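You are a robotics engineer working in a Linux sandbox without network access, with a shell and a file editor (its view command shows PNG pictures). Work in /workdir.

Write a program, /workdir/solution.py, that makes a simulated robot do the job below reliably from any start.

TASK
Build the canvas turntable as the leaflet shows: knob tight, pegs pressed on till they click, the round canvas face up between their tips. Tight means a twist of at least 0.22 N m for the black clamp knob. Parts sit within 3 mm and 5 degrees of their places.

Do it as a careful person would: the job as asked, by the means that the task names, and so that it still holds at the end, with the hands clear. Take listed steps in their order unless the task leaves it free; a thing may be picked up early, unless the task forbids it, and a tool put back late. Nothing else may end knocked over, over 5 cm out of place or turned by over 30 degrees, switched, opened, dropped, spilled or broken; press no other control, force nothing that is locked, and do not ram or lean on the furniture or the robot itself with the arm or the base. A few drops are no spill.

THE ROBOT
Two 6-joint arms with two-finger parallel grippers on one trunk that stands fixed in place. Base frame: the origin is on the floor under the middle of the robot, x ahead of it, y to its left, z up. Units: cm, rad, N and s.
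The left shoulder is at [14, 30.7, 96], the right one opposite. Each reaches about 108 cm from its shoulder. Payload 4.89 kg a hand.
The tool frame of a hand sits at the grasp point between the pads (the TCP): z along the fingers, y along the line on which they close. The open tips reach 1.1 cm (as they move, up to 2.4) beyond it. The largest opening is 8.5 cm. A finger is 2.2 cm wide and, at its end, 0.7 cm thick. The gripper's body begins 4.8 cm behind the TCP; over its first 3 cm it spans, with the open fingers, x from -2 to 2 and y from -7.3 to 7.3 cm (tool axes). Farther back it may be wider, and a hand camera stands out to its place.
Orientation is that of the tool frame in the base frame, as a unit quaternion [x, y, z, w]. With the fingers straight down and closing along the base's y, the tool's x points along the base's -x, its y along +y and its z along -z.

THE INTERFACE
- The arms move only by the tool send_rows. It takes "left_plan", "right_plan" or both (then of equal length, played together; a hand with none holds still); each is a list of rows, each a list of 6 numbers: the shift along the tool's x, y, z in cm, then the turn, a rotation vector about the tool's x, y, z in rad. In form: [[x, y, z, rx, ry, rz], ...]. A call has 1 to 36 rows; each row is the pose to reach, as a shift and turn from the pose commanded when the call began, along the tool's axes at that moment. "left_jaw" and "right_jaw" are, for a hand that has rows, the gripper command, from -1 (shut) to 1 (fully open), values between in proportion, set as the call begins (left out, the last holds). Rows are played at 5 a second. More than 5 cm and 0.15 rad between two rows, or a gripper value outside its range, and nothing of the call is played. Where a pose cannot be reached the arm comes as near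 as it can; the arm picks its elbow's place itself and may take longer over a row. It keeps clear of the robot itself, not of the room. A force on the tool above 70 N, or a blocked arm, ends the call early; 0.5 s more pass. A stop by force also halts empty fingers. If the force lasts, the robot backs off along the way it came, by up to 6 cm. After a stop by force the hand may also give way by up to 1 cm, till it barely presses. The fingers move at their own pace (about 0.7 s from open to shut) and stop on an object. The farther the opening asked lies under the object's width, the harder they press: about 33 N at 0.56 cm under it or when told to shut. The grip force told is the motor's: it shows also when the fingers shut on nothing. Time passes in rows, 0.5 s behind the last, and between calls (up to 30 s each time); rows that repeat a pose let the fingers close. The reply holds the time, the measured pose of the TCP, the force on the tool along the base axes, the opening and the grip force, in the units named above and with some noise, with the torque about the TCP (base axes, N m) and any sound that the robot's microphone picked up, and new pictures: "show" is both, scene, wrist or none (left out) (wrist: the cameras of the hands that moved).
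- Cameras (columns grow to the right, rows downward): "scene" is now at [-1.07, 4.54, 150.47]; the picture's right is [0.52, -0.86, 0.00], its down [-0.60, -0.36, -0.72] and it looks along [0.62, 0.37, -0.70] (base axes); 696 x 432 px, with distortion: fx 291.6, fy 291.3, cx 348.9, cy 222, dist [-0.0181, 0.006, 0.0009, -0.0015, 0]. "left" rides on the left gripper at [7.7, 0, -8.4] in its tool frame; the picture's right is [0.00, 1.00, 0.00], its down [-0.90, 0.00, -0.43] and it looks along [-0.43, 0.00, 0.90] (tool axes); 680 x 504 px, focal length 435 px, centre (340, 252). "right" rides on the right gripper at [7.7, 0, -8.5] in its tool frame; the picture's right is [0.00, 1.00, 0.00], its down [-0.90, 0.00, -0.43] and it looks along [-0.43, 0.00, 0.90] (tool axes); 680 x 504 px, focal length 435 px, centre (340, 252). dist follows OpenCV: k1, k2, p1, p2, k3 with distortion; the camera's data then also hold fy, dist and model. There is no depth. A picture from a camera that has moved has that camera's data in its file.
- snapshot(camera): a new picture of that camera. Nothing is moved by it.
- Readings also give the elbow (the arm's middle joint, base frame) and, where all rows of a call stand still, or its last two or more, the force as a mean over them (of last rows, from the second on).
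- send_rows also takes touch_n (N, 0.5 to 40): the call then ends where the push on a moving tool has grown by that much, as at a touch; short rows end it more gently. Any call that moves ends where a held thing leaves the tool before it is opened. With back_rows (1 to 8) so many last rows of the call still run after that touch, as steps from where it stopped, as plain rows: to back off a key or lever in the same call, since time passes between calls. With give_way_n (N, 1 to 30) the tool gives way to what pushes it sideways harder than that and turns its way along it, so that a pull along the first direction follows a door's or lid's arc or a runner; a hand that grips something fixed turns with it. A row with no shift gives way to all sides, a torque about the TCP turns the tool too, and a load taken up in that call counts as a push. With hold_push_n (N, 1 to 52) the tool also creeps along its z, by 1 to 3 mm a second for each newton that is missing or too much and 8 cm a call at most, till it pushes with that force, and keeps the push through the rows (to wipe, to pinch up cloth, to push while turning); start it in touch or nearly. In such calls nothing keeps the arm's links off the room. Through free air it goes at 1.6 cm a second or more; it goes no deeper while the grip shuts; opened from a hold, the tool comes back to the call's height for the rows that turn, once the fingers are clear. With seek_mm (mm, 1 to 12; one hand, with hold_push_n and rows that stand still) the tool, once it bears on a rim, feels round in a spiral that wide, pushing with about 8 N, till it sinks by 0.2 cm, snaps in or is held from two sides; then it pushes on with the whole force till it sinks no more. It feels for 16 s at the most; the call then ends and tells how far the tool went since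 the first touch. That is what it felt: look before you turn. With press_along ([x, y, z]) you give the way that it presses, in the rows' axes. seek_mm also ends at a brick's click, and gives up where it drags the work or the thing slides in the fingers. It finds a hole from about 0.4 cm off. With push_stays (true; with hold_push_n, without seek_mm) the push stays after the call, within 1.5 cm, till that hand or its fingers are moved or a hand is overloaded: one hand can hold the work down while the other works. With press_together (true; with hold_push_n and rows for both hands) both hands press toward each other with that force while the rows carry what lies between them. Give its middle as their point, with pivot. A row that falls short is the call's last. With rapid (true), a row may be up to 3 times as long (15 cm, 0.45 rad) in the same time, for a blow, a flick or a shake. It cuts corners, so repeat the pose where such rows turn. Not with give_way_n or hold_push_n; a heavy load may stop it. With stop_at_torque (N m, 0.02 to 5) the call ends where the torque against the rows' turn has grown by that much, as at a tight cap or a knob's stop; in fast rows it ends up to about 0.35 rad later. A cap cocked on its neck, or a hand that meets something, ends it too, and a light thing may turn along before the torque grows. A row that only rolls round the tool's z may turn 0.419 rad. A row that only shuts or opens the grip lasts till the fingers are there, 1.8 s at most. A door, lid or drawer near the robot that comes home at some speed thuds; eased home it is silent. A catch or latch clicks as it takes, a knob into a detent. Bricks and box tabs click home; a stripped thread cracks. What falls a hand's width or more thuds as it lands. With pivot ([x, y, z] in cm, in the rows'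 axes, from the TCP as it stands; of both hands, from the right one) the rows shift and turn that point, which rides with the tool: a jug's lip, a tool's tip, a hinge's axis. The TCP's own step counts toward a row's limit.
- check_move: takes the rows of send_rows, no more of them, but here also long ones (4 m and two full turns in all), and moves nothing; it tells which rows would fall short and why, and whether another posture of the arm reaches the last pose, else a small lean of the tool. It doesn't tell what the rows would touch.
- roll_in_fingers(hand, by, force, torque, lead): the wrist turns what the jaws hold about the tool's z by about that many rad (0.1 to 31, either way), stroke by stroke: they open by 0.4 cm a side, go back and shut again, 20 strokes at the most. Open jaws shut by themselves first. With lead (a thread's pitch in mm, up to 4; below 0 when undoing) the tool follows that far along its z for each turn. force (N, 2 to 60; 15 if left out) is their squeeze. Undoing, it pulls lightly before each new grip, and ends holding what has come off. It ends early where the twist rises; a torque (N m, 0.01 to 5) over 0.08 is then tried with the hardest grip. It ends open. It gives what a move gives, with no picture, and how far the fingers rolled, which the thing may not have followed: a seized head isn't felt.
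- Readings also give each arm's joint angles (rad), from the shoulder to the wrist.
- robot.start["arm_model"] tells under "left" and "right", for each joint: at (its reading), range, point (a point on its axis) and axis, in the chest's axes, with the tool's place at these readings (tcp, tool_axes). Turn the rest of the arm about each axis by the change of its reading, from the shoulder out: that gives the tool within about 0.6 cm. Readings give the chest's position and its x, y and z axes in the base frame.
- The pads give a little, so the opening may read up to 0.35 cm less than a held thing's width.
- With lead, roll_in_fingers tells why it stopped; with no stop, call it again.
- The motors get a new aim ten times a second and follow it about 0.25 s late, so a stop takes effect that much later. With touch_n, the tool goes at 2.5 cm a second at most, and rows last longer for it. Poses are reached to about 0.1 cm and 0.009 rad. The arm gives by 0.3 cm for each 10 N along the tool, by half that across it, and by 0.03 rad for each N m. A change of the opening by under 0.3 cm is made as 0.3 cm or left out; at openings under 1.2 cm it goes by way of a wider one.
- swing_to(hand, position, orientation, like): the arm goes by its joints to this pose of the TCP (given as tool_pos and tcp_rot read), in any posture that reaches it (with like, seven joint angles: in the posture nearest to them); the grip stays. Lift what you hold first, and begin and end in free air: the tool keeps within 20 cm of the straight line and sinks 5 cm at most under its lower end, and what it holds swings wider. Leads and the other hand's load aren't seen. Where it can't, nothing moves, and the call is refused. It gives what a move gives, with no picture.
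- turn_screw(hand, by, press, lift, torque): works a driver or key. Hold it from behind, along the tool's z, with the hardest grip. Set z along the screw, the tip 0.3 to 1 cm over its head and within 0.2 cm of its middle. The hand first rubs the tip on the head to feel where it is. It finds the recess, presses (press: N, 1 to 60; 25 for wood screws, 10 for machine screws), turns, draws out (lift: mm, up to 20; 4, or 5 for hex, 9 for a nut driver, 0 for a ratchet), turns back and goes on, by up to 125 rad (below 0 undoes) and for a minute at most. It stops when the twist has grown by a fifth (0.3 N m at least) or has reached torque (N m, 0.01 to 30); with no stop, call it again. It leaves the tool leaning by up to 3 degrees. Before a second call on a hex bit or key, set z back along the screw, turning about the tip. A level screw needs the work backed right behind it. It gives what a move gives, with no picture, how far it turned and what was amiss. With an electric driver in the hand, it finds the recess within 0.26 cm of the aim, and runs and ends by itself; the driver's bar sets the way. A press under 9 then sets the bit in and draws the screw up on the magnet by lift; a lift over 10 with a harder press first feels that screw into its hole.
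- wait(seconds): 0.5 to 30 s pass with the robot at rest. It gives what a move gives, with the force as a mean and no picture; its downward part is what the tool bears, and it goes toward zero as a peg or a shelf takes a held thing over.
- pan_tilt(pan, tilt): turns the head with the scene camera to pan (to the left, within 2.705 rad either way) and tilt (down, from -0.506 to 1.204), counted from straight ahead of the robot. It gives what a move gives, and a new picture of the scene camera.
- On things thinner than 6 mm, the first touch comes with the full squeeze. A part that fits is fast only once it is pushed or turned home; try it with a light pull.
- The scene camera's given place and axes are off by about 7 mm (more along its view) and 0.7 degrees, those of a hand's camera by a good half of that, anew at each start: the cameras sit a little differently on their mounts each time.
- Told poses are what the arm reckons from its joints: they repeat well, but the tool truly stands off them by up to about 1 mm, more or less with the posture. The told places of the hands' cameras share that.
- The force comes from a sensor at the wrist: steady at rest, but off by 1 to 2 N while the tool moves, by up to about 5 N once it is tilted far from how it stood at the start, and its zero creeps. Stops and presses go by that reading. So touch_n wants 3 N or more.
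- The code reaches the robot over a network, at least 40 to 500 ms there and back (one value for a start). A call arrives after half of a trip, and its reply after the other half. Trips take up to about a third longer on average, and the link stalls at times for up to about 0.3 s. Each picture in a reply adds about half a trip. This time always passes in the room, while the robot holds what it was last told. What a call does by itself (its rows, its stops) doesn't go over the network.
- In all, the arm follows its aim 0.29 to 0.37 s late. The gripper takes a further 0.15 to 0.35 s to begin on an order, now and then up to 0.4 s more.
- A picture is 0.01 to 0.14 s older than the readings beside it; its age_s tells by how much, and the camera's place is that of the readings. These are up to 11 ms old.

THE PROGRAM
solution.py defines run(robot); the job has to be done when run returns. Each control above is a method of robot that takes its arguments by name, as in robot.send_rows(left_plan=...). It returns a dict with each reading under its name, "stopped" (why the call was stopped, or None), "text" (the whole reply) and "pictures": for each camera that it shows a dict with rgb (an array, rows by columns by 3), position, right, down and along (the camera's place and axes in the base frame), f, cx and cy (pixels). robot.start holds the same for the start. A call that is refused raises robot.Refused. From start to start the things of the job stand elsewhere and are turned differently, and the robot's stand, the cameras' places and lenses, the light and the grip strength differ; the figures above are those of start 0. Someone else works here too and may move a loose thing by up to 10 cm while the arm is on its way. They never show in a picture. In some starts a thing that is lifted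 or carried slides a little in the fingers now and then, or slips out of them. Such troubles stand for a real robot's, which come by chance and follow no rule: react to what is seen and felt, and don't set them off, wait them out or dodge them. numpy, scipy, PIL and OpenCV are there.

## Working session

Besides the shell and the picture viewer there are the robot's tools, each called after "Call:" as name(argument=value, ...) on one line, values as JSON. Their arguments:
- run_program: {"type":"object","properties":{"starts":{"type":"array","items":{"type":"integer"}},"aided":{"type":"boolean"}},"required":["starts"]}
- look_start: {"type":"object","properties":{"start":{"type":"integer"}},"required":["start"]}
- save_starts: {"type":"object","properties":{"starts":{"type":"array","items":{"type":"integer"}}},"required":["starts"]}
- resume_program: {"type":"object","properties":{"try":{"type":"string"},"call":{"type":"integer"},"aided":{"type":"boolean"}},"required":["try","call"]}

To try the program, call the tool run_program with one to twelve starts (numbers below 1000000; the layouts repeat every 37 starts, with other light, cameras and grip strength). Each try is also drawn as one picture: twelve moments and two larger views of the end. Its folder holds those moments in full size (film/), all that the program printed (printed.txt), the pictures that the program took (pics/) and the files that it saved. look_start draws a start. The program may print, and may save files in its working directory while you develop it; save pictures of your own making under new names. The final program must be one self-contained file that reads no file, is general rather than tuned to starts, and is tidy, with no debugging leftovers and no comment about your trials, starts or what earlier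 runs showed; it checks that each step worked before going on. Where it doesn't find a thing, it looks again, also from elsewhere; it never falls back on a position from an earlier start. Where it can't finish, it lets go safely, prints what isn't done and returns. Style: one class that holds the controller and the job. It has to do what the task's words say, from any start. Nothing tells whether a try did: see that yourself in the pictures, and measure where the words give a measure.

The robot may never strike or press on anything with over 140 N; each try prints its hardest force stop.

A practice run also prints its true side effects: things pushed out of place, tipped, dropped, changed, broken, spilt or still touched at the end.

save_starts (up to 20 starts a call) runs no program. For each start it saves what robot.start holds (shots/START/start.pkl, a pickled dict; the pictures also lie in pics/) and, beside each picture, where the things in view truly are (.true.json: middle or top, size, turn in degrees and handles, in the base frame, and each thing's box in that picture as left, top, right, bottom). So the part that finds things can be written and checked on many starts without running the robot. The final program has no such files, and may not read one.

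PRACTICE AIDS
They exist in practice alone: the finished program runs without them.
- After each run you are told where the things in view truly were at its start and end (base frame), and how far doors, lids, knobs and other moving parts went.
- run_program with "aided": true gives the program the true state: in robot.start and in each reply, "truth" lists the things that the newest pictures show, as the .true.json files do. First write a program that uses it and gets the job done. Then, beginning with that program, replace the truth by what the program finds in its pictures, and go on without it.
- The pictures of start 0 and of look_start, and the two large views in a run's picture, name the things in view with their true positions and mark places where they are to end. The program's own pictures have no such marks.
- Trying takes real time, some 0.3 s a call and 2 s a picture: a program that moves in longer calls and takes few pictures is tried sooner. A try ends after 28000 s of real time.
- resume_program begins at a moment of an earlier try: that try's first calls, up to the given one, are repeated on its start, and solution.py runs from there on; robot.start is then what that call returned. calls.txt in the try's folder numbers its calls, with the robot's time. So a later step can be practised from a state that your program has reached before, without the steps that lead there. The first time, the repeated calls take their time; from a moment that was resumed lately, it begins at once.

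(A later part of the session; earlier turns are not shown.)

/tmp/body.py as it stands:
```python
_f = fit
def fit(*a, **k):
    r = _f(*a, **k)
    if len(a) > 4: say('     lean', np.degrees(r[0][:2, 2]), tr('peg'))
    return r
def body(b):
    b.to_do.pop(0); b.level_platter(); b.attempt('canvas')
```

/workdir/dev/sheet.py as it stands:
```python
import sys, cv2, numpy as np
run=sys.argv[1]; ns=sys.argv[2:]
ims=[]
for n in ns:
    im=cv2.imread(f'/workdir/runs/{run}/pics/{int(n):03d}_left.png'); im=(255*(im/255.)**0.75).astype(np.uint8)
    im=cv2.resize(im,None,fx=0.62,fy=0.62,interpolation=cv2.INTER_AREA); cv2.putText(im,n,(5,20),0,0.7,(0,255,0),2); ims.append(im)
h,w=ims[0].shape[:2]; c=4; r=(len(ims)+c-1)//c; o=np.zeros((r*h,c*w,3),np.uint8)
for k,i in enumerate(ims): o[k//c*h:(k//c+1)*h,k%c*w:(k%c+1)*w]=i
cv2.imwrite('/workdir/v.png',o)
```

View /workdir/v.png

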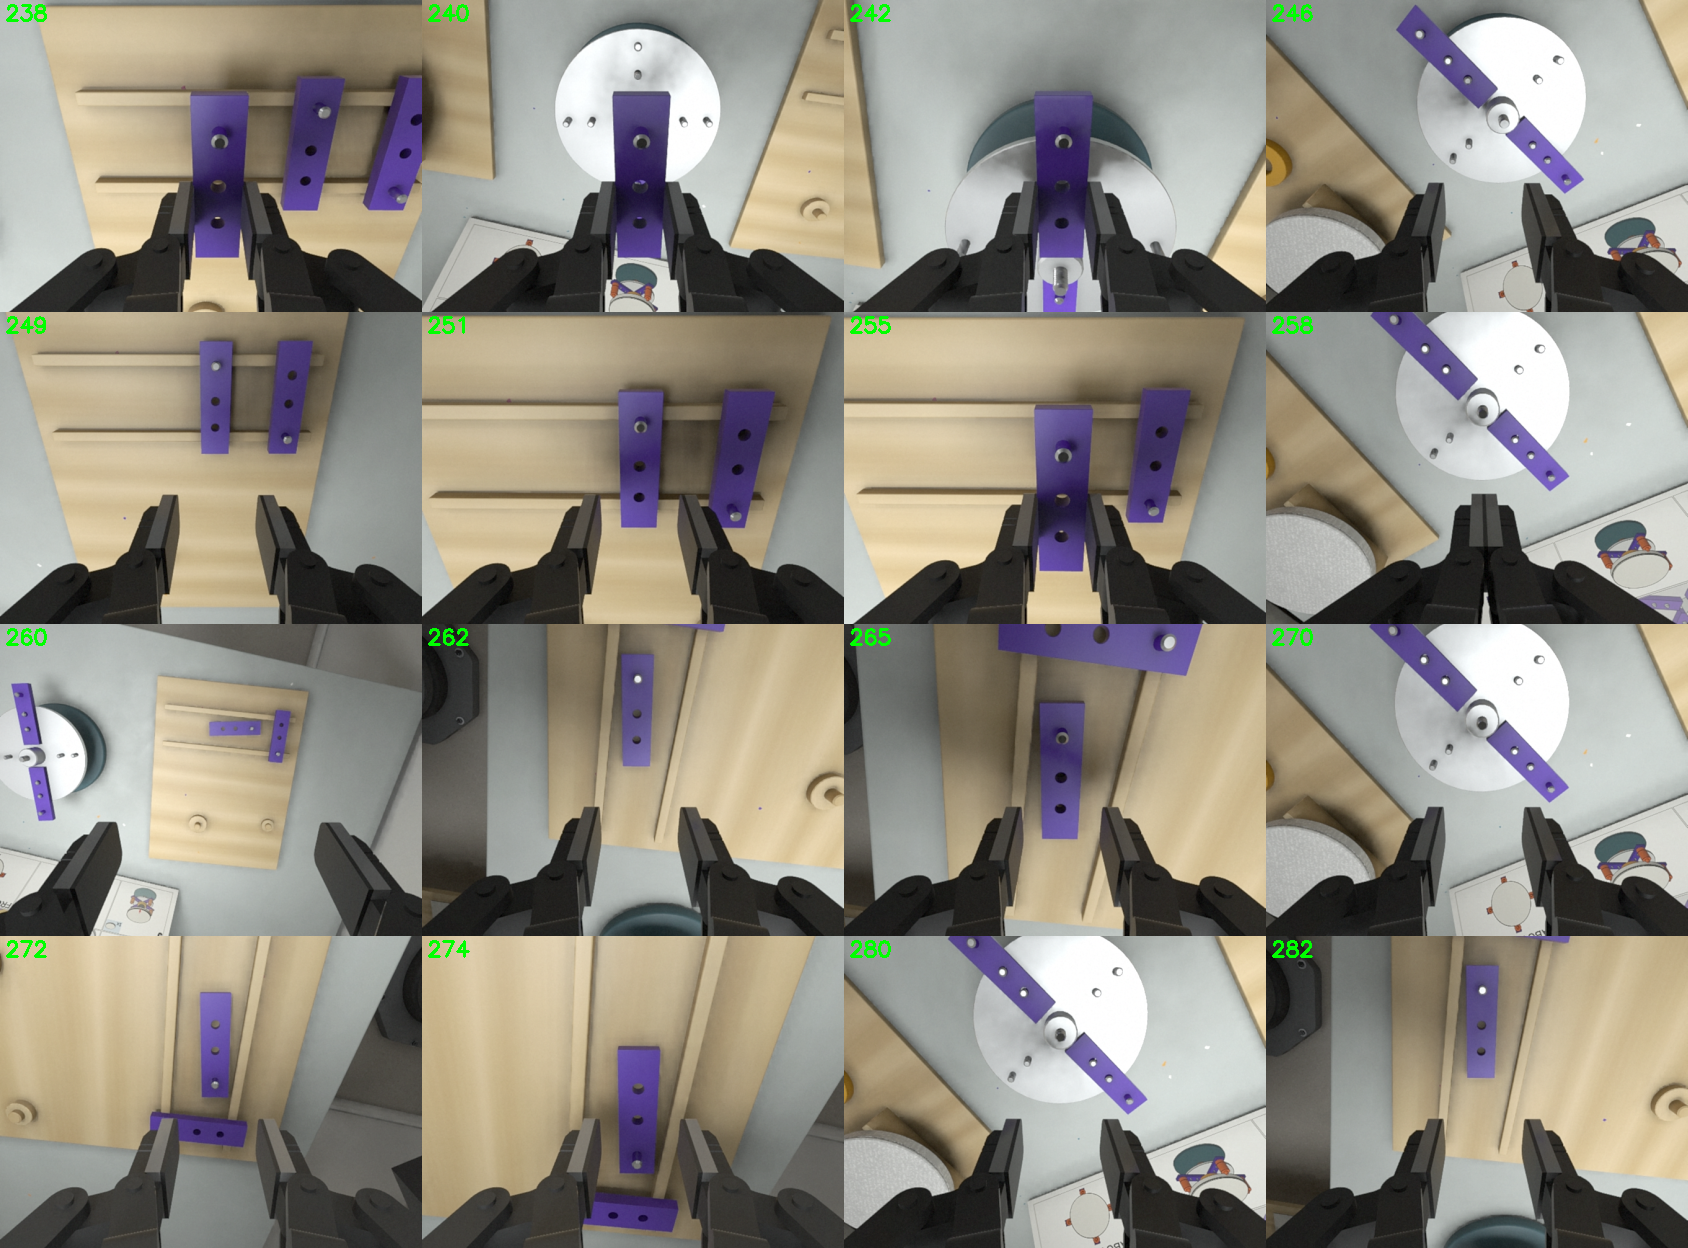

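```bash
cd /workdir && sed -n 1,260p src/a_vision.py
```

```text
"""Builds the canvas turntable with the left hand; the right hand only steadies the platter.

Lengths are in cm, angles in rad, forces in N.  A pose is a 4 x 4 matrix.  Every part is found by
its colour and measured by fitting the edges of its model to a picture of the left hand's camera.
"""
from contextlib import suppress
from itertools import product
from types import SimpleNamespace

import cv2
import numpy as np
from scipy.ndimage import gaussian_filter1d, maximum_filter
from scipy.optimize import least_squares
from scipy.spatial.transform import Rotation

# ---------------------------------------------------------------------------------------- geometry

UP = np.array([0.0, 0.0, 1.0])
CAMERA_PLACE = np.array([7.69, 0.0, -8.455])
CAMERA_AXES = Rotation.from_euler("YZ", [-0.4458, np.pi / 2]).as_matrix()


def pose_of(position=(0, 0, 0), axes=np.eye(3)):
    pose = np.eye(4)
    pose[:3, :3], pose[:3, 3] = axes, position
    return pose


def turn(vector):
    return Rotation.from_rotvec(vector).as_matrix()


def upright(position, yaw=0.0):
    return pose_of(position, turn(yaw * UP))


def carry(pose, points):
    return np.asarray(points) @ pose[:3, :3].T + pose[:3, 3]


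def unit(angle):
    return np.array([np.cos(angle), np.sin(angle), 0.0])


def wrap(angle, period=2 * np.pi):
    return (angle + period / 2) % period - period / 2


def yaw_of(pose):
    return np.arctan2(pose[1, 0], pose[0, 0])


def tilt_of(pose):
    return np.arccos(np.clip(pose[2, 2], -1, 1))


def gap(a, b):
    """Level distance of two points."""
    return np.hypot(a[0] - b[0], a[1] - b[1])


def fingers_down(heading, lean=0.0):
    """Tool axes with the camera facing `heading` and the fingers leaning that way by `lean`."""
    return turn(heading * UP) @ turn([0, -lean, 0]) @ np.diag([-1.0, 1.0, -1.0])


def finger_reach(opening):
    """How far the fingertips stand beyond the TCP."""
    return 2.4 - 5.7 * (1 - np.sqrt(1 - ((opening / 2 - 0.55) / 5.7) ** 2))


def raised(pose, height):
    return pose_of(pose[:3, 3] + height * UP, pose[:3, :3])


def backed(tool, distance):
    """The tool pose drawn back along its fingers."""
    return tool @ pose_of(-distance * UP)


def turned(pose, vector, point):
    """The pose turned by a rotation vector about a point."""
    return pose_of(point, turn(vector)) @ pose_of(-np.asarray(point)) @ pose


def stretch(start, goal, step=4.0, swing=0.0):
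    """Poses along the line from start to goal, which first turn by `swing` about the vertical."""
    shift, axes = goal[:3, 3] - start[:3, 3], start[:3, :3]
    rest = Rotation.from_matrix((turn(swing * UP) @ axes).T @ goal[:3, :3]).as_rotvec()
    count = np.ceil(max(np.linalg.norm(shift) / step, (abs(swing) + np.linalg.norm(rest)) / 0.135) - 1e-6)
    return [pose_of(start[:3, 3] + s * shift, turn(s * swing * UP) @ axes @ turn(s * rest))
            for s in np.arange(1, count + 1) / max(count, 1)]


def way_up(tool, level):
    """Two tool poses on the way to a level: drawn back along the fingers, then up and not leaning."""
    distance = max(level - tool[2, 3], 0) / -tool[2, 2]
    if tool[2, 2] < -0.95:
        return 2 * [backed(tool, distance)]
    out = backed(tool, min(distance, 5))
    return out, pose_of(np.r_[out[:2, 3], max(level, out[2, 3])], fingers_down(yaw_of(tool) + np.pi))


def viewpoint(point, heading, height, ahead, lean=0.0):
    """The tool pose that puts the camera `height` above a point and `ahead` behind it."""
    axes = fingers_down(heading, lean)
    return pose_of(point + height * UP - ahead * unit(heading) - axes @ CAMERA_PLACE, axes)


# ------------------------------------------------------------------------------------------ models


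def model(posts=(), rings=(), slabs=()):
    """Upright cylinders (x, y, r, z0, z1), level circles (x, y, r, z), boxes (yaw, low, high)."""
    return SimpleNamespace(posts=list(posts), rings=list(rings), slabs=list(slabs))


def joined(*pieces):
    """One model of several, each given as (model, height, radius, bearing)."""
    whole = model()
    for piece, z, radius, yaw in pieces:
        pose, shift = upright(radius * unit(yaw), yaw), np.array([radius, 0, z])
        for x, y, r, z0, z1 in piece.posts:
            whole.posts.append((*carry(pose, [x, y, 0])[:2], r, z0 + z, z1 + z))
        for x, y, r, z0 in piece.rings:
            whole.rings.append((*carry(pose, [x, y, 0])[:2], r, z0 + z))
        whole.slabs += [(yaw, low + shift, high + shift) for _, low, high in piece.slabs]
    return whole


def finger_model(opening):
    """Rough boxes round the fingers and their links, in the tool's frame."""
    half, tip = opening / 2, finger_reach(opening)
    boxes = [(1.2, half - 0.08, half + 0.9, 0.05), (1.2, half, half + 1.6, -1.0),
             (1.7, half + 0.2, half + 2.8, -3.0), (2.0, half + 0.2, 7.5, -4.6)]
    return model(slabs=[(yaw, np.array([-x, y0, -9.0]), np.array([x, y1, tip + end]))
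                        for x, y0, y1, end in boxes for yaw in (0, np.pi)])


TABLE, BOARD = 74.0, 74.9
QUARTERS = np.pi / 2 * np.arange(4)
ROWS = np.pi / 4 + QUARTERS
PINS = [radius * unit(row)[:2] for row in ROWS for radius in (3.8, 5.8)]
ARM_RADIUS, STUD_RADIUS = 4.8, 8.3


def hold(width, tips, middle, play=1.4):
    """A way to hold a part: the opening, the heights of the fingertips and of the hold's middle."""
    return SimpleNamespace(width=width, tips=tips, middle=middle, span=width + play)


def part(shape, rest, face, colour, held_by=None, seat=0.0, pin=0.0):
    """A model with its origin at the middle of its underside, and what the job needs to know.

    rest: its height as laid out; face: (inner radius, outer radius, height) of the face it is known
    by; colour: ranges of hue, chroma and lightness of that face; seat, pin: its height on the
    turntable, and the top of the pin that it goes over.
    """
    return SimpleNamespace(shape=shape, rest=rest, face=face, colour=colour, hold=held_by,
                           seat=seat, pin=pin)


ANY = (-9, 9)
PARTS = {
    "foot": part(model([(0, 0, 7.5, 0, 1.2), (0, 0, 0.6, 3.0, 6.25)], [(0, 0, 0.44, 6.4)]),
                 TABLE, (2.5, 7.5, 1.2), ((2.9, 4.1), (0.1, 9), ANY)),
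    "washer": part(model([(0, 0, 1.78, 0, 0.4)], [(0, 0, 0.7, 0.4)]),
                   75.7, (0.9, 1.8, 0.4), ((0.77, 1.05), (0.45, 9), ANY), hold(3.6, -0.05, 0.2), 77.0, 80.4),
    "bearing": part(model([(0, 0, 1.58, 0, 1.0)], [(0, 0, r, 1.0) for r in (0.68, 0.91, 1.37)]),
                    BOARD, (0.95, 1.6, 1.0), ((-0.45, 0.5), (0.1, 9), ANY), hold(3.2, 0.2, 0.6), 77.4, 80.4),
    "platter": part(model([(0, 0, 6.98, 2.2, 2.8), (0, 0, 1.3, 2.8, 4.68), (0, 0, 0.39, 4.7, 5.95)]
                          + [(x, y, 0.29, 2.8, 3.88) for x, y in PINS]),
                    75.7, (1.5, 7.0, 2.8), (ANY, (0, 0.14), (-0.6, 9)), hold(2.6, 3.05, 3.9), 78.4, 80.4),
    "arm": part(model([(3.5, 0, 0.3, 0.8, 1.7)], [(x, 0, 0.33, 0.8) for x in (-1, 1)],
                      [(0, np.array([-3.2, -1.1, 0]), np.array([5.0, 1.1, 0.8]))]),
                75.7, (0, 1.1, 0.8), ((4.6, 5.45), (0.3, 9), ANY), hold(2.2, 0.08, 0.4), 81.2, 82.4),
    "ring": part(model([(0, 0, 2.89, 0, 1.2)], [(0, 0, 1.36, 1.2)]),
                 BOARD, (1.6, 2.9, 1.2), ((1.06, 1.4), (0.55, 9), ANY), hold(5.8, 0.2, 0.7), 82.0, 83.1),
    "knob": part(model([(0, 0, 2.05, 0.56, 1.8)], [(0, 0, 0.41, 1.8)]),
                 BOARD, (0.6, 2.08, 1.8), (ANY, (0, 0.16), (-9, -0.55)), hold(4.1, 0.5, 1.2), 84.0, 84.5),
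    "peg": part(model([(0, 0, 1.2, 0, 3.7)], [(0, 0, 0.3, 4.7)]),
                BOARD, (0, 1.2, 3.7), ((0.45, 0.88), (0.55, 9), ANY), hold(2.4, 1.0, 2.1), 82.0, 83.0),
    "canvas": part(model([(0, 0, 7.6, 0, 1.6)]),
                   78.9, (0, 7.6, 1.6), (ANY, (0, 0.12), (-0.6, 9)), hold(1.6, 0.0, 0.8), 85.7, 86.7),
}
PEG_ENDS = hold(4.7, 1.35, 2.35)
CANVAS_RIM = model([(0, 0, 7.6, 0, 1.2)], [(0, 0, 7.6, 1.33), (0, 0, 7.6, 1.48), (0, 0, 7.48, 1.6)])

# The canvas's rack, and the bounds of the room that the hand may use, from the middle of the rack.
RACK = model(slabs=[(yaw, np.array([-7, 3.6, 0]), np.array([7, 4.4, 4.9])) for yaw in (0, np.pi)])
BOUNDS = model(slabs=[(0, np.array([17, -90, 0]), np.array([90, 120, 40])),
                      (0, np.array([-90, -90, 0]), np.array([90, -16, 12])),
                      (0, np.array([-90, 90, 0]), np.array([90, 120, 60]))])


def extent(shape, pose):
    """The low and the high corner of the upright box round a model."""
    points = [r * unit(angle) + (x, y, z) for x, y, r, *heights in shape.posts for z in heights
              for angle in np.arange(0, 6.28, 0.2)]
    points += [turn(yaw * UP) @ corner for yaw, *ends in shape.slabs for corner in product(*zip(*ends))]
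    points = carry(pose, points)
    return points.min(0), points.max(0)


def distance_to(shape, points):
    """How far points lie outside a model (below 0: inside), in the model's frame."""
    beyond = [np.c_[np.hypot(*(points[:, :2] - (x, y)).T) - r,
                    np.maximum(z0 - points[:, 2], points[:, 2] - z1)] for x, y, r, z0, z1 in shape.posts]
    for yaw, low, high in shape.slabs:
        local = points @ turn(yaw * UP)
        beyond.append(np.maximum(low - local, local - high))
    return np.min([np.linalg.norm(np.maximum(b, 0), axis=1) + np.minimum(b.max(1), 0) for b in beyond], 0)


def hand_balls(tool, opening, across):
    """Balls (x, y, z, r) that outline the fingers, hand, camera and wrist; across: the elbow's axis."""
    half, tip = opening / 2, finger_reach(opening)
    balls = np.array([(share * x, side * (half + out), tip - back, 0)
                      for x, out, back in ((1.1, 0, 0), (1.1, 0.8, 0), (1.1, 1.5, 1.5), (1.4, 2.4, 3.2),
                                           (1.9, 3.6, 5), (2.0, 4.5, 7))
                      for share in (-1, -0.5, 0, 0.5, 1) for side in (-1, 1)]
                     + [(8.2, 0, -9.4, 2.9), (0, 0, -9.5, 4.2), (0, 0, -16, 4.2), (0, 0, -24.2, 6)])
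    balls[:, :3] = carry(tool, balls[:, :3])
    link = np.cross(across, tool[:3, 2])
    joint = balls[-1] + np.r_[10 * link / np.linalg.norm(link), 0]
    return np.vstack([balls, joint, joint + np.r_[12.7 * across, 0]])


def hidden(shape, points, eye, margin=-0.04):
    """Which of the points the model hides from the eye, all in the model's frame."""
    rays = eye - points + 1e-9
    result = np.zeros(len(points), bool)
    for x, y, r, z0, z1 in shape.posts:
        ends = (np.array([[z0 - margin], [z1 + margin]]) - points[:, 2]) / rays[:, 2]
        near, far = np.maximum(ends.min(0), 0), np.minimum(ends.max(0), 1)
        off, level = points[:, :2] - (x, y), rays[:, :2]
        along = np.clip(-(off * level).sum(1) / (level * level).sum(1), near, far)
        result |= (far > near) & (np.hypot(*(off + along[:, None] * level).T) < r + margin)
    for yaw, low, high in shape.slabs:
        axes = turn(yaw * UP)
        ends = (np.array([low - margin, high + margin])[:, None] - points @ axes) / (rays @ axes)
        result |= np.maximum(ends.min(0).max(1), 0) < np.minimum(ends.max(0).min(1), 1)
    return result


def outline(shape, eye, spacing):
    """Points and directions along those edges of the model that the eye can see."""
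    circles, lines, points, ways = list(shape.rings), [], [], []
    for x, y, r, z0, z1 in shape.posts:
        circles += [(x, y, r, z0), (x, y, r, z1)]
        distance = gap(eye, (x, y))
        if distance > 1.5 * r:
            for side in (-1, 1):
                angle = np.arctan2(eye[1] - y, eye[0] - x) + side * np.arccos(r / distance)
                foot = np.array([x, y, 0]) + r * unit(angle)
                lines.append((foot + z0 * UP, foot + z1 * UP))
    for yaw, low, high in shape.slabs:
        corners = [turn(yaw * UP) @ [a[0], b[1], 0]
                   for a, b in ((low, low), (high, low), (high, high), (low, high))]
        lines += [(corners[i - 1] + z * UP, corners[i] + z * UP)
```

```bash
cd /workdir && sed -n 260,605p src/a_vision.py
```

```text
        lines += [(corners[i - 1] + z * UP, corners[i] + z * UP)
                  for i in range(4) for z in (low[2], high[2])]
    for x, y, r, z in circles:
        angles = np.linspace(0, 2 * np.pi, int(np.clip(6.3 * r / spacing, 14, 90)), endpoint=False)
        c, s = np.cos(angles), np.sin(angles)
        points.append(np.c_[x + r * c, y + r * s, z + 0 * c])
        ways.append(np.c_[-s, c, 0 * c])
    for a, b in lines:
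        length = np.linalg.norm(b - a)
        seen = np.linalg.norm(np.cross(b - a, eye - a)) / np.linalg.norm(eye - a)
        count = int(min(seen / spacing, 30))
        points.append(a + np.outer((np.arange(count) + 0.5) / max(count, 1), b - a))
        ways.append(np.tile((b - a) / length, (count, 1)))
    points, ways = np.vstack(points), np.vstack(ways)
    shown = ~hidden(shape, points, eye)
    return points[shown], ways[shown]


# ------------------------------------------------------------------------------------------ vision


def view_of(picture, offset, mount, opening):
    """A picture of the left hand's camera, with its colours and edges worked out.

    offset: how far the camera's told places lie off the tool's readings; mount: the camera's true
    pose, seen from the told one.
    """
    axes = Rotation.from_matrix(np.c_[picture["right"], picture["down"], picture["along"]]).as_matrix()
    told = pose_of(picture["position"] - offset, axes)
    tool = told @ np.linalg.inv(pose_of(CAMERA_PLACE, CAMERA_AXES))
    smooth = cv2.GaussianBlur(picture["rgb"].astype(np.float32), (0, 0), 0.8)
    logs = np.log(smooth + 8)
    tone = np.dstack([logs[..., 0] - logs[..., 1], logs[..., 1] - logs[..., 2], logs.mean(2)])
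    grey = (np.abs(tone[..., :2]).max(2) < 0.17) & (tone[..., 2] > 4.2) & (smooth.max(2) < 245)
    if grey.mean() > 0.02:
        tone -= np.median(tone[grey], 0)
    else:
        tone -= (0, 0.04, np.median(tone[..., 2]))
    colour = np.dstack([np.arctan2(tone[..., 1], tone[..., 0]),
                        np.hypot(tone[..., 0], tone[..., 1]), tone[..., 2]])
    slopes = slopes_of(24 * np.sqrt(smooth + 4))
    noise = max(np.median(np.sqrt((slopes ** 2).sum((2, 3)))), 0.8)
    return SimpleNamespace(told=told, camera=told @ mount, tool=tool, f=picture["f"],
                           centre=np.array([picture["cx"], picture["cy"]]), smooth=smooth,
                           colour=colour, slopes=slopes, noise=noise, edges=edges_of(slopes, noise),
                           blockers=[(finger_model(opening), tool)])


def slopes_of(image):
    return np.stack([cv2.Sobel(image, cv2.CV_32F, 1, 0) / 8,
                     cv2.Sobel(image, cv2.CV_32F, 0, 1) / 8], -1)


def edges_of(slopes, noise):
    """Edge strength (0 to 1) and doubled edge angle of each pixel, as a complex number."""
    doubled = ((slopes[..., 0] + 1j * slopes[..., 1]) ** 2).sum(2)
    return doubled / (np.abs(doubled) + (3 * noise) ** 2)


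def project(view, points):
    local = (points - view.camera[:3, 3]) @ view.camera[:3, :3]
    return local[..., :2] / np.maximum(local[..., 2:], 0.1) * view.f + view.centre


def in_sight(view, points):
    """Which points lie in the picture and aren't behind the fingers or what they hold."""
    pixels = project(view, points)
    result = ((pixels > 3) & (pixels < np.array(view.edges.shape[::-1]) - 4)).all(1)
    for shape, pose in view.blockers:
        back = np.linalg.inv(pose)
        result &= ~hidden(shape, carry(back, points), carry(back, view.camera[:3, 3]), 0.04)
    return result


def painted(view, colour):
    """Which pixels have this colour."""
    (first, last), chroma, light = colour
    hue, strength, lightness = np.moveaxis(view.colour, 2, 0)
    return (((hue - first) % (2 * np.pi) < last - first) & (strength >= chroma[0])
            & (strength < chroma[1]) & (lightness > light[0]) & (lightness < light[1]))


def edge_samples(view, shape, pose):
    """The model's visible edge points: pixels, normals, and the pixels' change with the pose."""
    eye = carry(np.linalg.inv(pose), view.camera[:3, 3])
    points, ways = outline(shape, eye, 3.5 * np.linalg.norm(eye) / view.f)
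    points, ways = carry(pose, points), ways @ pose[:3, :3].T
    shown = in_sight(view, points)
    points, ways = points[shown], ways[shown]
    pixels = project(view, points)
    along = project(view, points + 0.01 * ways) - pixels
    normals = along[:, ::-1] * (1, -1) / (np.hypot(*along.T)[:, None] + 1e-12)
    moves = [axis + 0 * points for axis in pose[:3, :3].T]
    moves += [np.cross(axis, points - pose[:3, 3]) for axis in pose[:3, :3].T]
    change = np.stack([project(view, points + 1e-3 * move) - pixels for move in moves], -1) / 1e-3
    return pixels, normals, change


def nudged(pose, step):
    return pose @ pose_of(step[:3], turn(step[3:]))


def sweep(view, shape, pose, spans):
    """The pose on a grid within ±spans (the model's x, y, z and turns) whose edges match best."""
    pixels, normals, change = edge_samples(view, shape, pose)
    if len(pixels) < 15:
        return pose
    some = slice(None, None, 1 + len(pixels) // 260)
    pixels, normals, change = pixels[some], normals[some], change[some]
    speed = np.sqrt((change ** 2).sum(1).mean(0))
    counts = np.ceil(np.asarray(spans) * speed / 1.5)
    while np.prod(2 * counts + 1) > 9000:
        counts = np.floor(counts * 0.9)
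    ticks = [np.linspace(-span, span, 2 * int(n) + 1) * (n > 0) for span, n in zip(spans, counts)]
    steps = np.stack(np.meshgrid(*ticks), -1).reshape(-1, 6)
    moved = (pixels[..., None] + change @ steps.T + 0.5).astype(int)
    rows, columns = view.edges.shape
    found = view.edges[moved[:, 1].clip(0, rows - 1), moved[:, 0].clip(0, columns - 1)]
    score = ((normals[:, 0] - 1j * normals[:, 1]) ** 2 @ found).real
    return nudged(pose, steps[score.argmax()])


def edge_offsets(view, pixels, normals, reach):
    """How far along each normal the likeliest edge lies, and how clear it is (0 to 1)."""
    offsets = np.arange(-reach - 1, reach + 1.1, 0.5)
    spots = (pixels[:, None] + offsets[:, None] * normals[:, None]).astype(np.float32)
    slopes = [cv2.remap(np.ascontiguousarray(view.slopes[..., i]), spots[..., 0], spots[..., 1],
                        cv2.INTER_CUBIC) for i in (0, 1)]
    across = np.linalg.norm(slopes[0] * normals[:, :1, None] + slopes[1] * normals[:, 1:, None], axis=2)
    left, middle, right = across[:, :-2], across[:, 1:-1], across[:, 2:]
    clear = middle ** 2 / (middle ** 2 + (3 * view.noise) ** 2) * (middle > left) * (middle >= right)
    best = (clear * middle ** 0.25 * np.exp(-0.5 * (offsets[1:-1] / reach) ** 2)).argmax(1)
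    left, middle, right, clear = (a[np.arange(len(best)), best] for a in (left, middle, right, clear))
    between = 0.25 * (right - left) / np.maximum(2 * middle - left - right, 1e-6)
    return offsets[1:-1][best] + between.clip(-0.5, 0.5), clear


def fit(view, shape, pose, spread, reaches=(3, 2, 1.5, 1.5), others=()):
    """Refines a pose, which may be off by about `spread`; gives it with the share of edges found."""
    spread, total, support = np.asarray(spread, float), np.zeros(6), 0.0
    for reach in reaches:
        found = []
        for seen in (view, *others):
            pixels, normals, change = edge_samples(seen, shape, pose)
            if len(pixels) < 15:
                return pose, 0.0
            found.append((np.einsum("ni,nij->nj", normals, change) * spread,
                          *edge_offsets(seen, pixels, normals, reach)))
        rows, offsets, clear = map(np.concatenate, zip(*found))
        step, misses = np.zeros(6), offsets
        for _ in range(5):
            weights = clear / (1 + (misses / (0.4 * reach)) ** 2) ** 2
            step = np.linalg.solve(rows.T @ (weights[:, None] * rows) + np.eye(6),
                                   rows.T @ (weights * offsets) - total)
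            misses = offsets - rows @ step
        pose, total = nudged(pose, step * spread), total + step
        support = np.mean(clear * np.exp(-0.5 * (misses / 0.9) ** 2))
    return pose, support


def between_ends(view, pose):
    """The pose of the canvas seen edge-on, shifted in its plane to where its two ends show."""
    radius, thickness = 7.64, PARTS["canvas"].face[2]
    eye = carry(np.linalg.inv(pose), view.camera[:3, 3]) * (1, 1, 0)
    middle, half = np.arctan2(-eye[1], -eye[0]), np.arcsin(radius / np.linalg.norm(eye))
    offsets, heights = np.arange(-0.12, 0.12, 0.0005), np.linspace(0.05, thickness - 0.05, 40)
    ends = []
    for angles in (middle - half - offsets, middle + half + offsets):
        spots = eye + radius / np.tan(half) * np.c_[np.cos(angles), np.sin(angles), 0 * angles]
        pixels = project(view, carry(pose, spots + heights[:, None, None] * UP)).astype(np.float32)
        strip = cv2.remap(24 * np.sqrt(view.smooth + 4), pixels, None, cv2.INTER_CUBIC,
                          borderMode=cv2.BORDER_REPLICATE)
        bands = strip.reshape(10, 4, -1, 3).mean(1)
        slopes = 4 * np.linalg.norm(gaussian_filter1d(bands, 2, axis=1, order=1), axis=2)
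        clear = (slopes ** 2 / (slopes ** 2 + (1.5 * view.noise) ** 2)).mean(0)
        likely = clear * np.sqrt(np.sqrt(slopes).mean(0)) * np.exp(-0.5 * (offsets / 0.07) ** 2)
        ends.append(angles[likely.argmax()])
    return pose @ pose_of(eye + radius / np.sin((ends[1] - ends[0]) / 2) * unit(np.mean(ends)))


def face_colour(view, name, pose):
    """The share of a part's face that shows the part's colour, of what is in sight."""
    inner, outer, height = PARTS[name].face
    spots = np.array([(inner + share * (outer - inner)) * unit(angle) + height * UP
                      for share in (0.15, 0.35, 0.6) for angle in np.arange(0, 6.28, 0.3)])
    spots = carry(pose, spots)
    shown = in_sight(view, spots)
    if shown.mean() < 0.3:
        return 0.0
    columns, rows = project(view, spots[shown]).round().astype(int).T
    return painted(view, PARTS[name].colour)[rows, columns].mean()


def from_above(view, height, cell):
    """The picture laid flat on a level plane: the cells' places, and their pixels for cv2.remap."""
    eye = view.camera[:3, 3]
    drop = eye[2] - height
    middle = eye + 0.7 * drop * view.camera[:3, 2]
    ticks = np.arange(-0.9 * drop, 0.9 * drop, cell)
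    places = np.dstack(np.broadcast_arrays(middle[0] + ticks, middle[1] + ticks[:, None], height))
    return places, project(view, places).astype(np.float32)


def round_guesses(view, name, base):
    """Poses at which a circle of the part's size, filled with its colour, shows."""
    inner, outer, height = PARTS[name].face
    radius = 9 if outer < 2 else 14
    cell = outer / radius
    places, pixels = from_above(view, base + height, cell)
    blur = max(0.5 * cell * view.f / (view.camera[2, 3] - base), 0.3)
    flat = cv2.remap(cv2.GaussianBlur(view.smooth, (0, 0), blur), pixels, None, cv2.INTER_LINEAR,
                     borderMode=cv2.BORDER_REPLICATE)
    edges = edges_of(slopes_of(24 * np.sqrt(flat + 4)), view.noise)
    paint = cv2.remap(painted(view, PARTS[name].colour).astype(np.float32), pixels, None,
                      cv2.INTER_LINEAR)
    ticks = np.arange(-radius - 3, radius + 4)
    spots = ticks + 1j * ticks[:, None]
    rim = np.exp(-0.5 * (np.abs(spots) - radius) ** 2)
    rim = rim / rim.sum() * np.exp(2j * np.angle(spots))
    face = (np.abs(spots) >= inner / cell) & (np.abs(spots) < radius - 1)
    score = cv2.filter2D(edges.real, -1, rim.real) + cv2.filter2D(edges.imag, -1, rim.imag)
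    score *= np.minimum(cv2.filter2D(paint, -1, face / face.sum()) / 0.6, 1)
    peaks = (score == maximum_filter(score, radius)) & (score > 0.2)
    return [upright(place - height * UP) for place in places[peaks][np.argsort(-score[peaks])[:7]]]


def arm_guesses(view, base):
    """Poses, either way round, of the purple patches that have an arm's size."""
    places, pixels = from_above(view, base + 0.7, 0.1)
    paint = cv2.remap(painted(view, PARTS["arm"].colour).astype(np.uint8), pixels, None,
                      cv2.INTER_NEAREST)
    guesses = []
    for contour in cv2.findContours(paint, cv2.RETR_EXTERNAL, cv2.CHAIN_APPROX_SIMPLE)[0]:
        middle, sides, angle = cv2.minAreaRect(contour)
        if 72 < max(sides) < 96 and 17 < min(sides) < 36:
            yaw = np.radians(angle) + np.pi / 2 * (sides[1] > sides[0])
            middle = places[0, 0] + (0.1 * middle[0], 0.1 * middle[1], -0.7)
            guesses += [upright(middle - 0.9 * unit(way), way) for way in (yaw, yaw + np.pi)]
    return guesses


def detect(view, name, base, least=0.55):
    """The level parts of this kind at about this height, best first, each with its support."""
    shape, found = PARTS[name].shape, []
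    for guess in arm_guesses(view, base) if name == "arm" else round_guesses(view, name, base):
        slack, twist = max(0.35, PARTS[name].face[1] / 12), 0.0
        if name == "platter":
            guess = sweep(view, shape, guess, [slack, slack, 0, 0, 0, 0])
            guess, slack, twist = best_turn(view, shape, guess), 0.2, 0.04
        elif name == "arm":
            slack, twist = 0.5, 0.03
        pose = sweep(view, shape, guess, [slack, slack, 0, 0, 0, twist])
        pose, support = fit(view, shape, pose, [1, 1, 0.2, 0, 0, twist])
        if support > least and (name == "arm" or face_colour(view, name, pose) > 0.4):
            found.append((support, pose))
    distinct = []
    for support, pose in sorted(found, key=lambda entry: -entry[0]):
        if all(gap(pose[:3, 3], other[:3, 3]) > 2.1 for _, other in distinct):
            distinct.append((support, pose))
    return distinct


def patch_guesses(view, name, base, known):
    """Poses of a small part lying or leaning at each patch of its colour that isn't a known part's."""
    part, eye = PARTS[name], view.camera[:3, 3]
    places, pixels = from_above(view, base + 1, 0.15)
    paint = cv2.remap(painted(view, part.colour).astype(np.uint8), pixels, None, cv2.INTER_NEAREST)
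    for shape, pose in view.blockers[:1] + known:
        back = np.linalg.inv(pose)
        behind = carry(back, eye + 3 * (places[paint > 0] - eye))
        paint[paint > 0] = ~hidden(shape, behind, carry(back, eye), 0.25)
    paint = cv2.morphologyEx(cv2.morphologyEx(paint, cv2.MORPH_OPEN, np.ones((2, 2))),
                             cv2.MORPH_CLOSE, np.ones((15, 15)))
    centre = np.mean(extent(part.shape, np.eye(4)), 0)
    contours = [contour for contour in cv2.findContours(paint, cv2.RETR_EXTERNAL, cv2.CHAIN_APPROX_SIMPLE)[0]
                if (150 if name in ("arm", "peg") else 25) < cv2.contourArea(contour) < 1500]
    guesses = []
    for contour in sorted(contours, key=cv2.contourArea)[-4:]:
        middle, sides, angle = cv2.minAreaRect(contour)
        middle = places[0, 0] + (0.15 * middle[0], 0.15 * middle[1], 0)
        long = np.radians(angle) + np.pi / 2 * (sides[1] > sides[0])
        if name == "arm":
            turns = product(long + np.array([0, np.pi]), np.linspace(-0.6, 0.6, 7), (-0.4, 0, 0.4))
        else:
            tilts = (0.1, 0.6, 1.2, 1.57, 1.9) if name == "peg" else (0.8, 1.2, 1.57)
            turns = product(long + np.arange(0, 6.28, np.pi / 6), tilts, (0,))
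        guesses += [pose_of(middle, Rotation.from_euler("ZYX", angles).as_matrix()) @ pose_of(-centre)
                    for angles in turns]
    return guesses


def detect_askew(view, name, known):
    """Poses of a part that leans, stands on its edge or rests on something, the best first.

    known: the models and poses of other things that it mustn't be mistaken for.
    """
    part, found = PARTS[name], []
    slack = {"arm": [1.0, 0.5, 0, 0, 0, 0.08], "peg": [0.6, 0.4, 0.6, 0, 0, 0]}.get(
        name, 2 * [max(0.4, part.face[1] / 10)] + [0.3 * (part.face[1] < 5), 0, 0, 0])
    free = [1, 1, 1, 0.15, 0.15, 0.1 * (name in ("arm", "platter"))]
    leans = [0 * UP] + [tilt * unit(way) for tilt in (0.15, 0.4) for way in np.arange(0, 6.2, 0.79)]
    for base in (TABLE + 1.2, 78.0, 82.0) + (86.0,) * (name == "canvas"):
        guesses = patch_guesses(view, name, base, known) if part.face[1] < 5 else []
        if name not in ("arm", "peg"):
            guesses += [turned(guess, lean, carry(guess, part.face[2] * UP))
                        for guess in round_guesses(view, name, base)[:2] for lean in leans]
        guesses = [sweep(view, part.shape, guess, slack) for guess in guesses]
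        for pose in sorted(guesses, key=lambda guess: -match(view, part.shape, guess))[:5]:
            if name == "platter":
                pose = best_turn(view, part.shape, pose)
            pose, support = fit(view, part.shape, fit(view, part.shape, pose, free, (5, 4, 3, 2))[0], free)
            low, high = extent(part.shape, pose)
            if (support > 0.45 and low[2] > TABLE - 1.5
                    and all(gap((low + high) / 2, np.mean(extent(*other), 0)) > 1.4 for other in known)
                    and (name in ("arm", "peg") or tilt_of(pose) > 0.7 or face_colour(view, name, pose) > 0.4)):
                found.append((match(view, part.shape, pose), pose))
    return [pose for score, pose in sorted(found, key=lambda entry: -entry[0]) if score > 0.4]


def seen_twice(view, second, name, guesses):
    """The best pose for two pictures, from guesses made in the first, whose distance is unsure."""
    shape, found = PARTS[name].shape, []
    free = [1, 1, 1, 0.15, 0.15, 0.1 * (name in ("arm", "platter"))]
    for guess in guesses:
        ray = guess[:3, 3] - view.camera[:3, 3]
        pose = max((pose_of(share * ray) @ guess for share in np.arange(-0.12, 0.12, 0.006)),
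                   key=lambda trial: match(second, shape, trial))
        for reaches in ((6, 5, 4, 3), (3, 2, 1.5, 1.5)):
            pose, _ = fit(view, shape, pose, free, reaches, [second])
        found.append(pose)
    return max(found, key=lambda pose: match(view, shape, pose) + match(second, shape, pose))


def match(view, shape, pose):
    """How well the picture's edges follow the model's, from -1 to 1."""
    pixels, normals, _ = edge_samples(view, shape, pose)
    if len(pixels) < 15:
        return -1.0
    columns, rows = pixels.round().astype(int).T
    return np.mean(((normals[:, 0] - 1j * normals[:, 1]) ** 2 * view.edges[rows, columns]).real)


def best_turn(view, shape, pose, period=np.pi / 2):
    """The pose turned about its own axis to where the model matches best."""
    turned = [pose @ upright((0, 0, 0), yaw) for yaw in np.arange(0, period, 0.04)]
    return max(turned, key=lambda trial: match(view, shape, trial))
```

```bash
cd /workdir && ls -t dev | head -70 | tr '\n' ' '; echo; ls runs | tr '\n' ' '; echo; grep -l -i "chaos\|drop" dev/*.py | tr '\n' ' '; cat dev/mkres.py; cat dev/b30.py; cat dev/ed.py; cat dev/t.sh
```

```text
sheet.py c26.py e33.py c25.py b31.py e32.py c24.py b30.py c23.py e31.py c21.py c22.py e30.py c20.py c14.py t.sh c13.py mkres.py lg.py c12.py c11.py c10.py c9.py s3.py ed.py slides.py events.py s2.py s1.py ins.py t7.py t6.py t5.py t3.py t4.py t2.py mounts.pkl t1.py col.py m2.py e8.py e7.py e6.py e5.py kin.py e4.py base.py e3.py top.py prof.py fix0.npy cal0.py geo0.py mont.py e2.py e1.py 
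002_start1 004_start0 005_start0 006_start0 007_start0 008_start0 009_start0 010_start0 011_start0 012_start38 012_start42 012_start47 012_start51 012_start58 012_start63 012_start68 012_start72 013_start38 013_start42 013_start47 013_start51 014_start39 014_start40 014_start41 014_start43 014_start44 014_start45 014_start46 014_start47 014_start48 014_start49 014_start50 014_start51 015_start51 016_start41 016_start45 016_start49 016_start51 017_start51 018_start51 019_start51 020_start41 020_start52 020_start53 020_start54 020_start55 020_start56 020_start57 020_start59 021_start57 022_start41 023_start41 024_start57 024_start60 024_start61 024_start62 024_start64 024_start65 024_start66 024_start67 025_start57 026_start57 027_start69 027_start70 027_start71 027_start73 027_start74 027_start75 027_start76 027_start77 027_start78 027_start79 027_start80 027_start81 
"""usage: mkres.py RUN N body.py  -> builds solution.py that resumes with the builder state of look N (or stateN.pkl)"""
import sys, pickle, base64, os, subprocess
sys.path.insert(0,'/workdir/dev')
run,n,body=sys.argv[1],int(sys.argv[2]),sys.argv[3]
f=f'/workdir/runs/{run}/state{n}.pkl'
if os.path.exists(f): st=pickle.load(open(f,'rb'))
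else:
    from lg import logs
    st=logs(run)[n]['state']
from lg import convert
convert(st)
open('/tmp/extra.py','w').write(f'''
BLOB={base64.b64encode(pickle.dumps(st))!r}
{open(body).read()}
def run(robot):
    import base64
    try:
        p=Proxy(robot); p.n={n}
        b=TurntableBuilder.__new__(TurntableBuilder); b.__dict__.update(DEFAULTS); b.__dict__.update(pickle.loads(base64.b64decode(BLOB))); b.robot=p; STATE['b']=b
        b.take(p.wait(seconds=0.5)); body(b)
    except BaseException: say(traceback.format_exc()); print(traceback.format_exc()[-600:])
''')
subprocess.run(['./mk.sh','dev','/tmp/extra.py'],cwd='/workdir')
def cont(b):
    for n in ('find_foot','survey'): setattr(TurntableBuilder, n, lambda s: None)
    _park = TurntableBuilder.park_right_hand
    TurntableBuilder.park_right_hand = lambda s: _park(s) if s.steadying else None
    b.build(); print('BUILT')
def body(b):
    b.look_at_turntable(b.gap_heading())
    cont(b)
def sub(s,a,b,n=1):
    assert s.count(a)>=1, a
    assert n is None or s.count(a)==n, (a,s.count(a))
    return s.replace(a,b)
def load(): return open('/workdir/src/a_vision.py').read(), open('/workdir/src/b_job.py').read()
def store(a,b): open('/workdir/src/a_vision.py','w').write(a); open('/workdir/src/b_job.py','w').write(b)
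def block(s,start,end,new):
    i=s.index(start); j=s.index(end,i); return s[:i]+new+s[j:]
#!/bin/sh
# compact trace: t.sh RUN [from-pattern] [to-pattern]
awk -v a="${2:-.}" -v b="${3:-ZZZZ}" '$0~a{f=1} f{print} f&&$0~b{exit}' runs/$1/trace.txt | grep -v "LOOK\|follow\|target\|ease_off\|carried P" | sed 's/stopped in row [0-9]* (left hand)/STOP/; s/<add<attempt//; s/the force on the tool changed.*//; s/ j7 [-0-9.]*//; s/sup \[[^]]*\]//; s/left hand out of reach, approached as far as the arm can/OOR/; s/ t[0-9.]* / /' | cut -c1-170
```

```bash
cd /workdir && grep -H "left the tool\|slipped" runs/*/trace.txt runs/*/printed.txt | grep -v "raise\|Interrupted" | cut -c1-260 | head -60
```

```text
runs/013_start38/trace.txt:#109 t198.9 travel<look_at_turntable<insert n16  l[53.59, 58.25, 92.63] F[0.8, 0.0, 0.8] Mz0.0 w0.0 j7 -0.541 heard: thud stopped in row 10 (left hand): the held thing left the tool; the commanded pose is now the measured one
runs/013_start38/trace.txt:#309 t578.3 travel<seated<add n6  l[71.02, 51.44, 93.54] F[0.4, -0.4, 0.4] Mz-0.01 w1.36 j7 -0.152 stopped in row 5 (left hand): the held thing left the tool; the commanded pose is now the measured one
runs/013_start42/trace.txt:#220 t434.2 travel<look_at_turntable<insert n14  l[66.96, 38.38, 92.73] F[0.5, 0.0, 0.1] Mz-0.01 w0.0 j7 -0.255 heard: thud stopped in row 8 (left hand): the held thing left the tool; the commanded pose is now the measured one
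runs/013_start42/trace.txt:#270 t521.8 ease_off<press_home<add n2  l[55.07, 56.69, 87.85] F[-0.6, -0.5, 5.5] Mz-0.03 w1.55 j7 -0.358 stopped in row 2 (left hand): the held thing left the tool; the commanded pose is now the measured one
runs/013_start42/trace.txt:#271 t523.2 travel<seated<add n6  l[58.02, 55.68, 92.86] F[0.0, -0.3, -0.3] Mz-0.02 w1.12 j7 -0.312 stopped in row 4 (left hand): the held thing left the tool; the commanded pose is now the measured one
runs/013_start42/trace.txt:#300 t575.6 travel<seated<add n6  l[61.99, 48.97, 93.76] F[0.0, 0.0, -0.3] Mz-0.02 w1.4 j7 -0.19 stopped in row 5 (left hand): the held thing left the tool; the commanded pose is now the measured one
runs/013_start42/trace.txt:#348 t688.2 push<press_home<add n8 {'hold_push_n': 50} l[56.8, 45.58, 84.49] F[0.9, 0.3, 0.0] Mz-0.02 w3.51 j7 -0.239 stops so far: 1, the hardest at 74 N stopped in row 3 (left hand): the held thing left the tool; the commanded pose
runs/014_start40/trace.txt:#27 t66.3 move<pick<add n6  l[41.12, 81.6, 81.85] F[-0.2, 0.0, -0.3] Mz-0.01 w2.47 j7 0.745 stopped in row 5 (left hand): the held thing left the tool; the commanded pose is now the measured one
runs/014_start41/trace.txt:#45 t89.4 move<pick<add n6  l[71.75, 32.95, 81.37] F[-0.1, 0.3, 0.1] Mz0.0 w0.0 j7 -0.003 stopped in row 6 (left hand): the held thing left the tool; the commanded pose is now the measured one
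runs/014_start41/trace.txt:#153 t432.3 travel<put_back<add n11  l[71.72, 32.69, 86.76] F[-0.5, 0.1, 0.5] Mz0.01 w0.0 j7 -0.002 heard: thud stopped in row 8 (left hand): the held thing left the tool; the commanded pose is now the measured one
runs/014_start44/trace.txt:#330 t788.4 move<pick<add n6  l[67.67, 27.23, 82.29] F[0.1, -0.5, -0.1] Mz0.01 w0.0 j7 -0.25 stopped in row 6 (left hand): the held thing left the tool; the commanded pose is now the measured one
runs/016_start41/trace.txt:#29 t58.1 travel<look_at_turntable<thread n20  l[45.19, 76.21, 87.17] F[0.1, 0.2, 0.4] Mz0.0 w0.0 j7 0.838 stopped in row 5 (left hand): the held thing left the tool; the commanded pose is now the measured one
runs/020_start54/trace.txt:#224 t462.8 travel<look_at_turntable<thread n14  l[62.33, 53.04, 94.75] F[0.2, 0.0, 0.3] Mz-0.02 w0.0 j7 0.565 heard: thud stopped in row 14 (left hand): the held thing left the tool; the commanded pose is now the measured one
runs/020_start54/trace.txt:#277 t556.1 travel<look_at_turntable<thread n16  l[70.15, 27.55, 95.57] F[0.7, 0.4, 0.0] Mz-0.02 w0.0 j7 0.234 heard: thud stopped in row 7 (left hand): the held thing left the tool; the commanded pose is now the measured one
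runs/020_start54/trace.txt:#367 t752.1 travel<look_at_turntable<thread n16  l[72.59, 28.01, 95.72] F[0.6, 0.2, 0.1] Mz-0.02 w0.0 j7 -0.333 heard: thud stopped in row 9 (left hand): the held thing left the tool; the commanded pose is now the measured one
runs/020_start57/trace.txt:#114 t249.2 move<add<attempt n7  l[35.47, 66.86, 82.13] F[-0.1, 0.2, -0.3] Mz-0.01 w0.0 j7 -0.271 stopped in row 7 (left hand): the held thing left the tool; the commanded pose is now the measured one
runs/022_start41/trace.txt:#240 t469.4 travel<seated<add n11  l[64.6, 57.88, 91.7] F[0.0, -0.3, 0.5] Mz0.0 w1.44 j7 0.408 stopped in row 4 (left hand): the held thing left the tool; the commanded pose is now the measured one
runs/024_start57/trace.txt:#110 t245.3 move<add<attempt n6  l[35.43, 66.77, 82.19] F[-0.2, -0.1, -0.3] Mz-0.02 w0.0 j7 -0.278 stopped in row 6 (left hand): the held thing left the tool; the commanded pose is now the measured one
runs/024_start57/trace.txt:#249 t574.3 travel<look_at_turntable<thread n15  l[62.3, 46.68, 94.12] F[-0.4, -0.9, 0.2] Mz0.0 w0.0 j7 -0.852 heard: thud stopped in row 11 (left hand): the held thing left the tool; the commanded pose is now the measured one
runs/024_start67/trace.txt:#379 t750.4 travel<set_down<add n16  l[68.49, 27.83, 92.01] F[-0.8, 0.1, 0.5] Mz0.01 w0.0 j7 0.005 heard: thud stopped in row 11 (left hand): the held thing left the tool; the commanded pose is now the measured one
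runs/026_start57/trace.txt:#376 t906.7 travel<look_at_turntable<thread n12  l[67.75, 27.82, 91.51] F[-0.2, -0.7, -0.6] Mz0.0 w0.0 j7 0.0 stopped in row 4 (left hand): the held thing left the tool; the commanded pose is now the measured one
runs/016_start41/printed.txt:The washer slipped from the fingers.
runs/020_start54/printed.txt:washer@38 bearing@54 platter@70 arm@89 arm@105 arm@123 arm@139 ring@155 knob@214 The peg slipped from the fingers.
runs/020_start54/printed.txt:peg FAILED@224 peg@248 peg@268 The peg slipped from the fingers.
runs/020_start54/printed.txt:peg FAILED@277 peg FAILED@291 peg FAILED@299 peg FAILED@314 peg FAILED@320 peg@357 The peg slipped from the fingers.
runs/020_start57/printed.txt:washer@38 bearing@57 platter@75 arm@91 arm@107 The arm slipped from the fingers.
runs/024_start57/printed.txt:washer@36 bearing@55 platter@71 arm@87 arm@103 The arm slipped from the fingers.
runs/024_start57/printed.txt:arm FAILED@110 arm@128 arm@145 ring@161 knob@219 peg@240 The peg slipped from the fingers.
runs/024_start57/printed.txt:peg FAILED@249 The peg slipped from the fingers.
runs/024_start67/printed.txt:washer@36 bearing@52 platter@68 arm@84 arm@100 arm@116 arm@132 ring@148 knob@206 peg@228 peg@247 peg@268 The peg slipped from the fingers.
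runs/024_start67/printed.txt:peg FAILED@291 peg FAILED@326 peg FAILED@354 The peg slipped from the fingers.
runs/026_start57/printed.txt:peg FAILED@295 peg FAILED@311 peg@331 peg@351 peg FAILED@367 The peg slipped from the fingers.
runs/027_start71/printed.txt:The washer slipped from the fingers.
runs/027_start71/printed.txt:The washer slipped from the fingers.
runs/027_start71/printed.txt:The washer slipped from the fingers.
runs/027_start71/printed.txt:The washer slipped from the fingers.
runs/027_start71/printed.txt:The bearing slipped from the fingers.
runs/027_start71/printed.txt:The platter slipped from the fingers.
runs/027_start71/printed.txt:The arm slipped from the fingers.
runs/027_start75/printed.txt:The peg slipped from the fingers.
```

```bash
cd /workdir && python3 dev/sheet.py 027_start71 28 30 35 39 42 44 47 49 56 58 61 64 70 73 75 78 80 86 89 91 94 96 102 105
```

```text
(no output)
```

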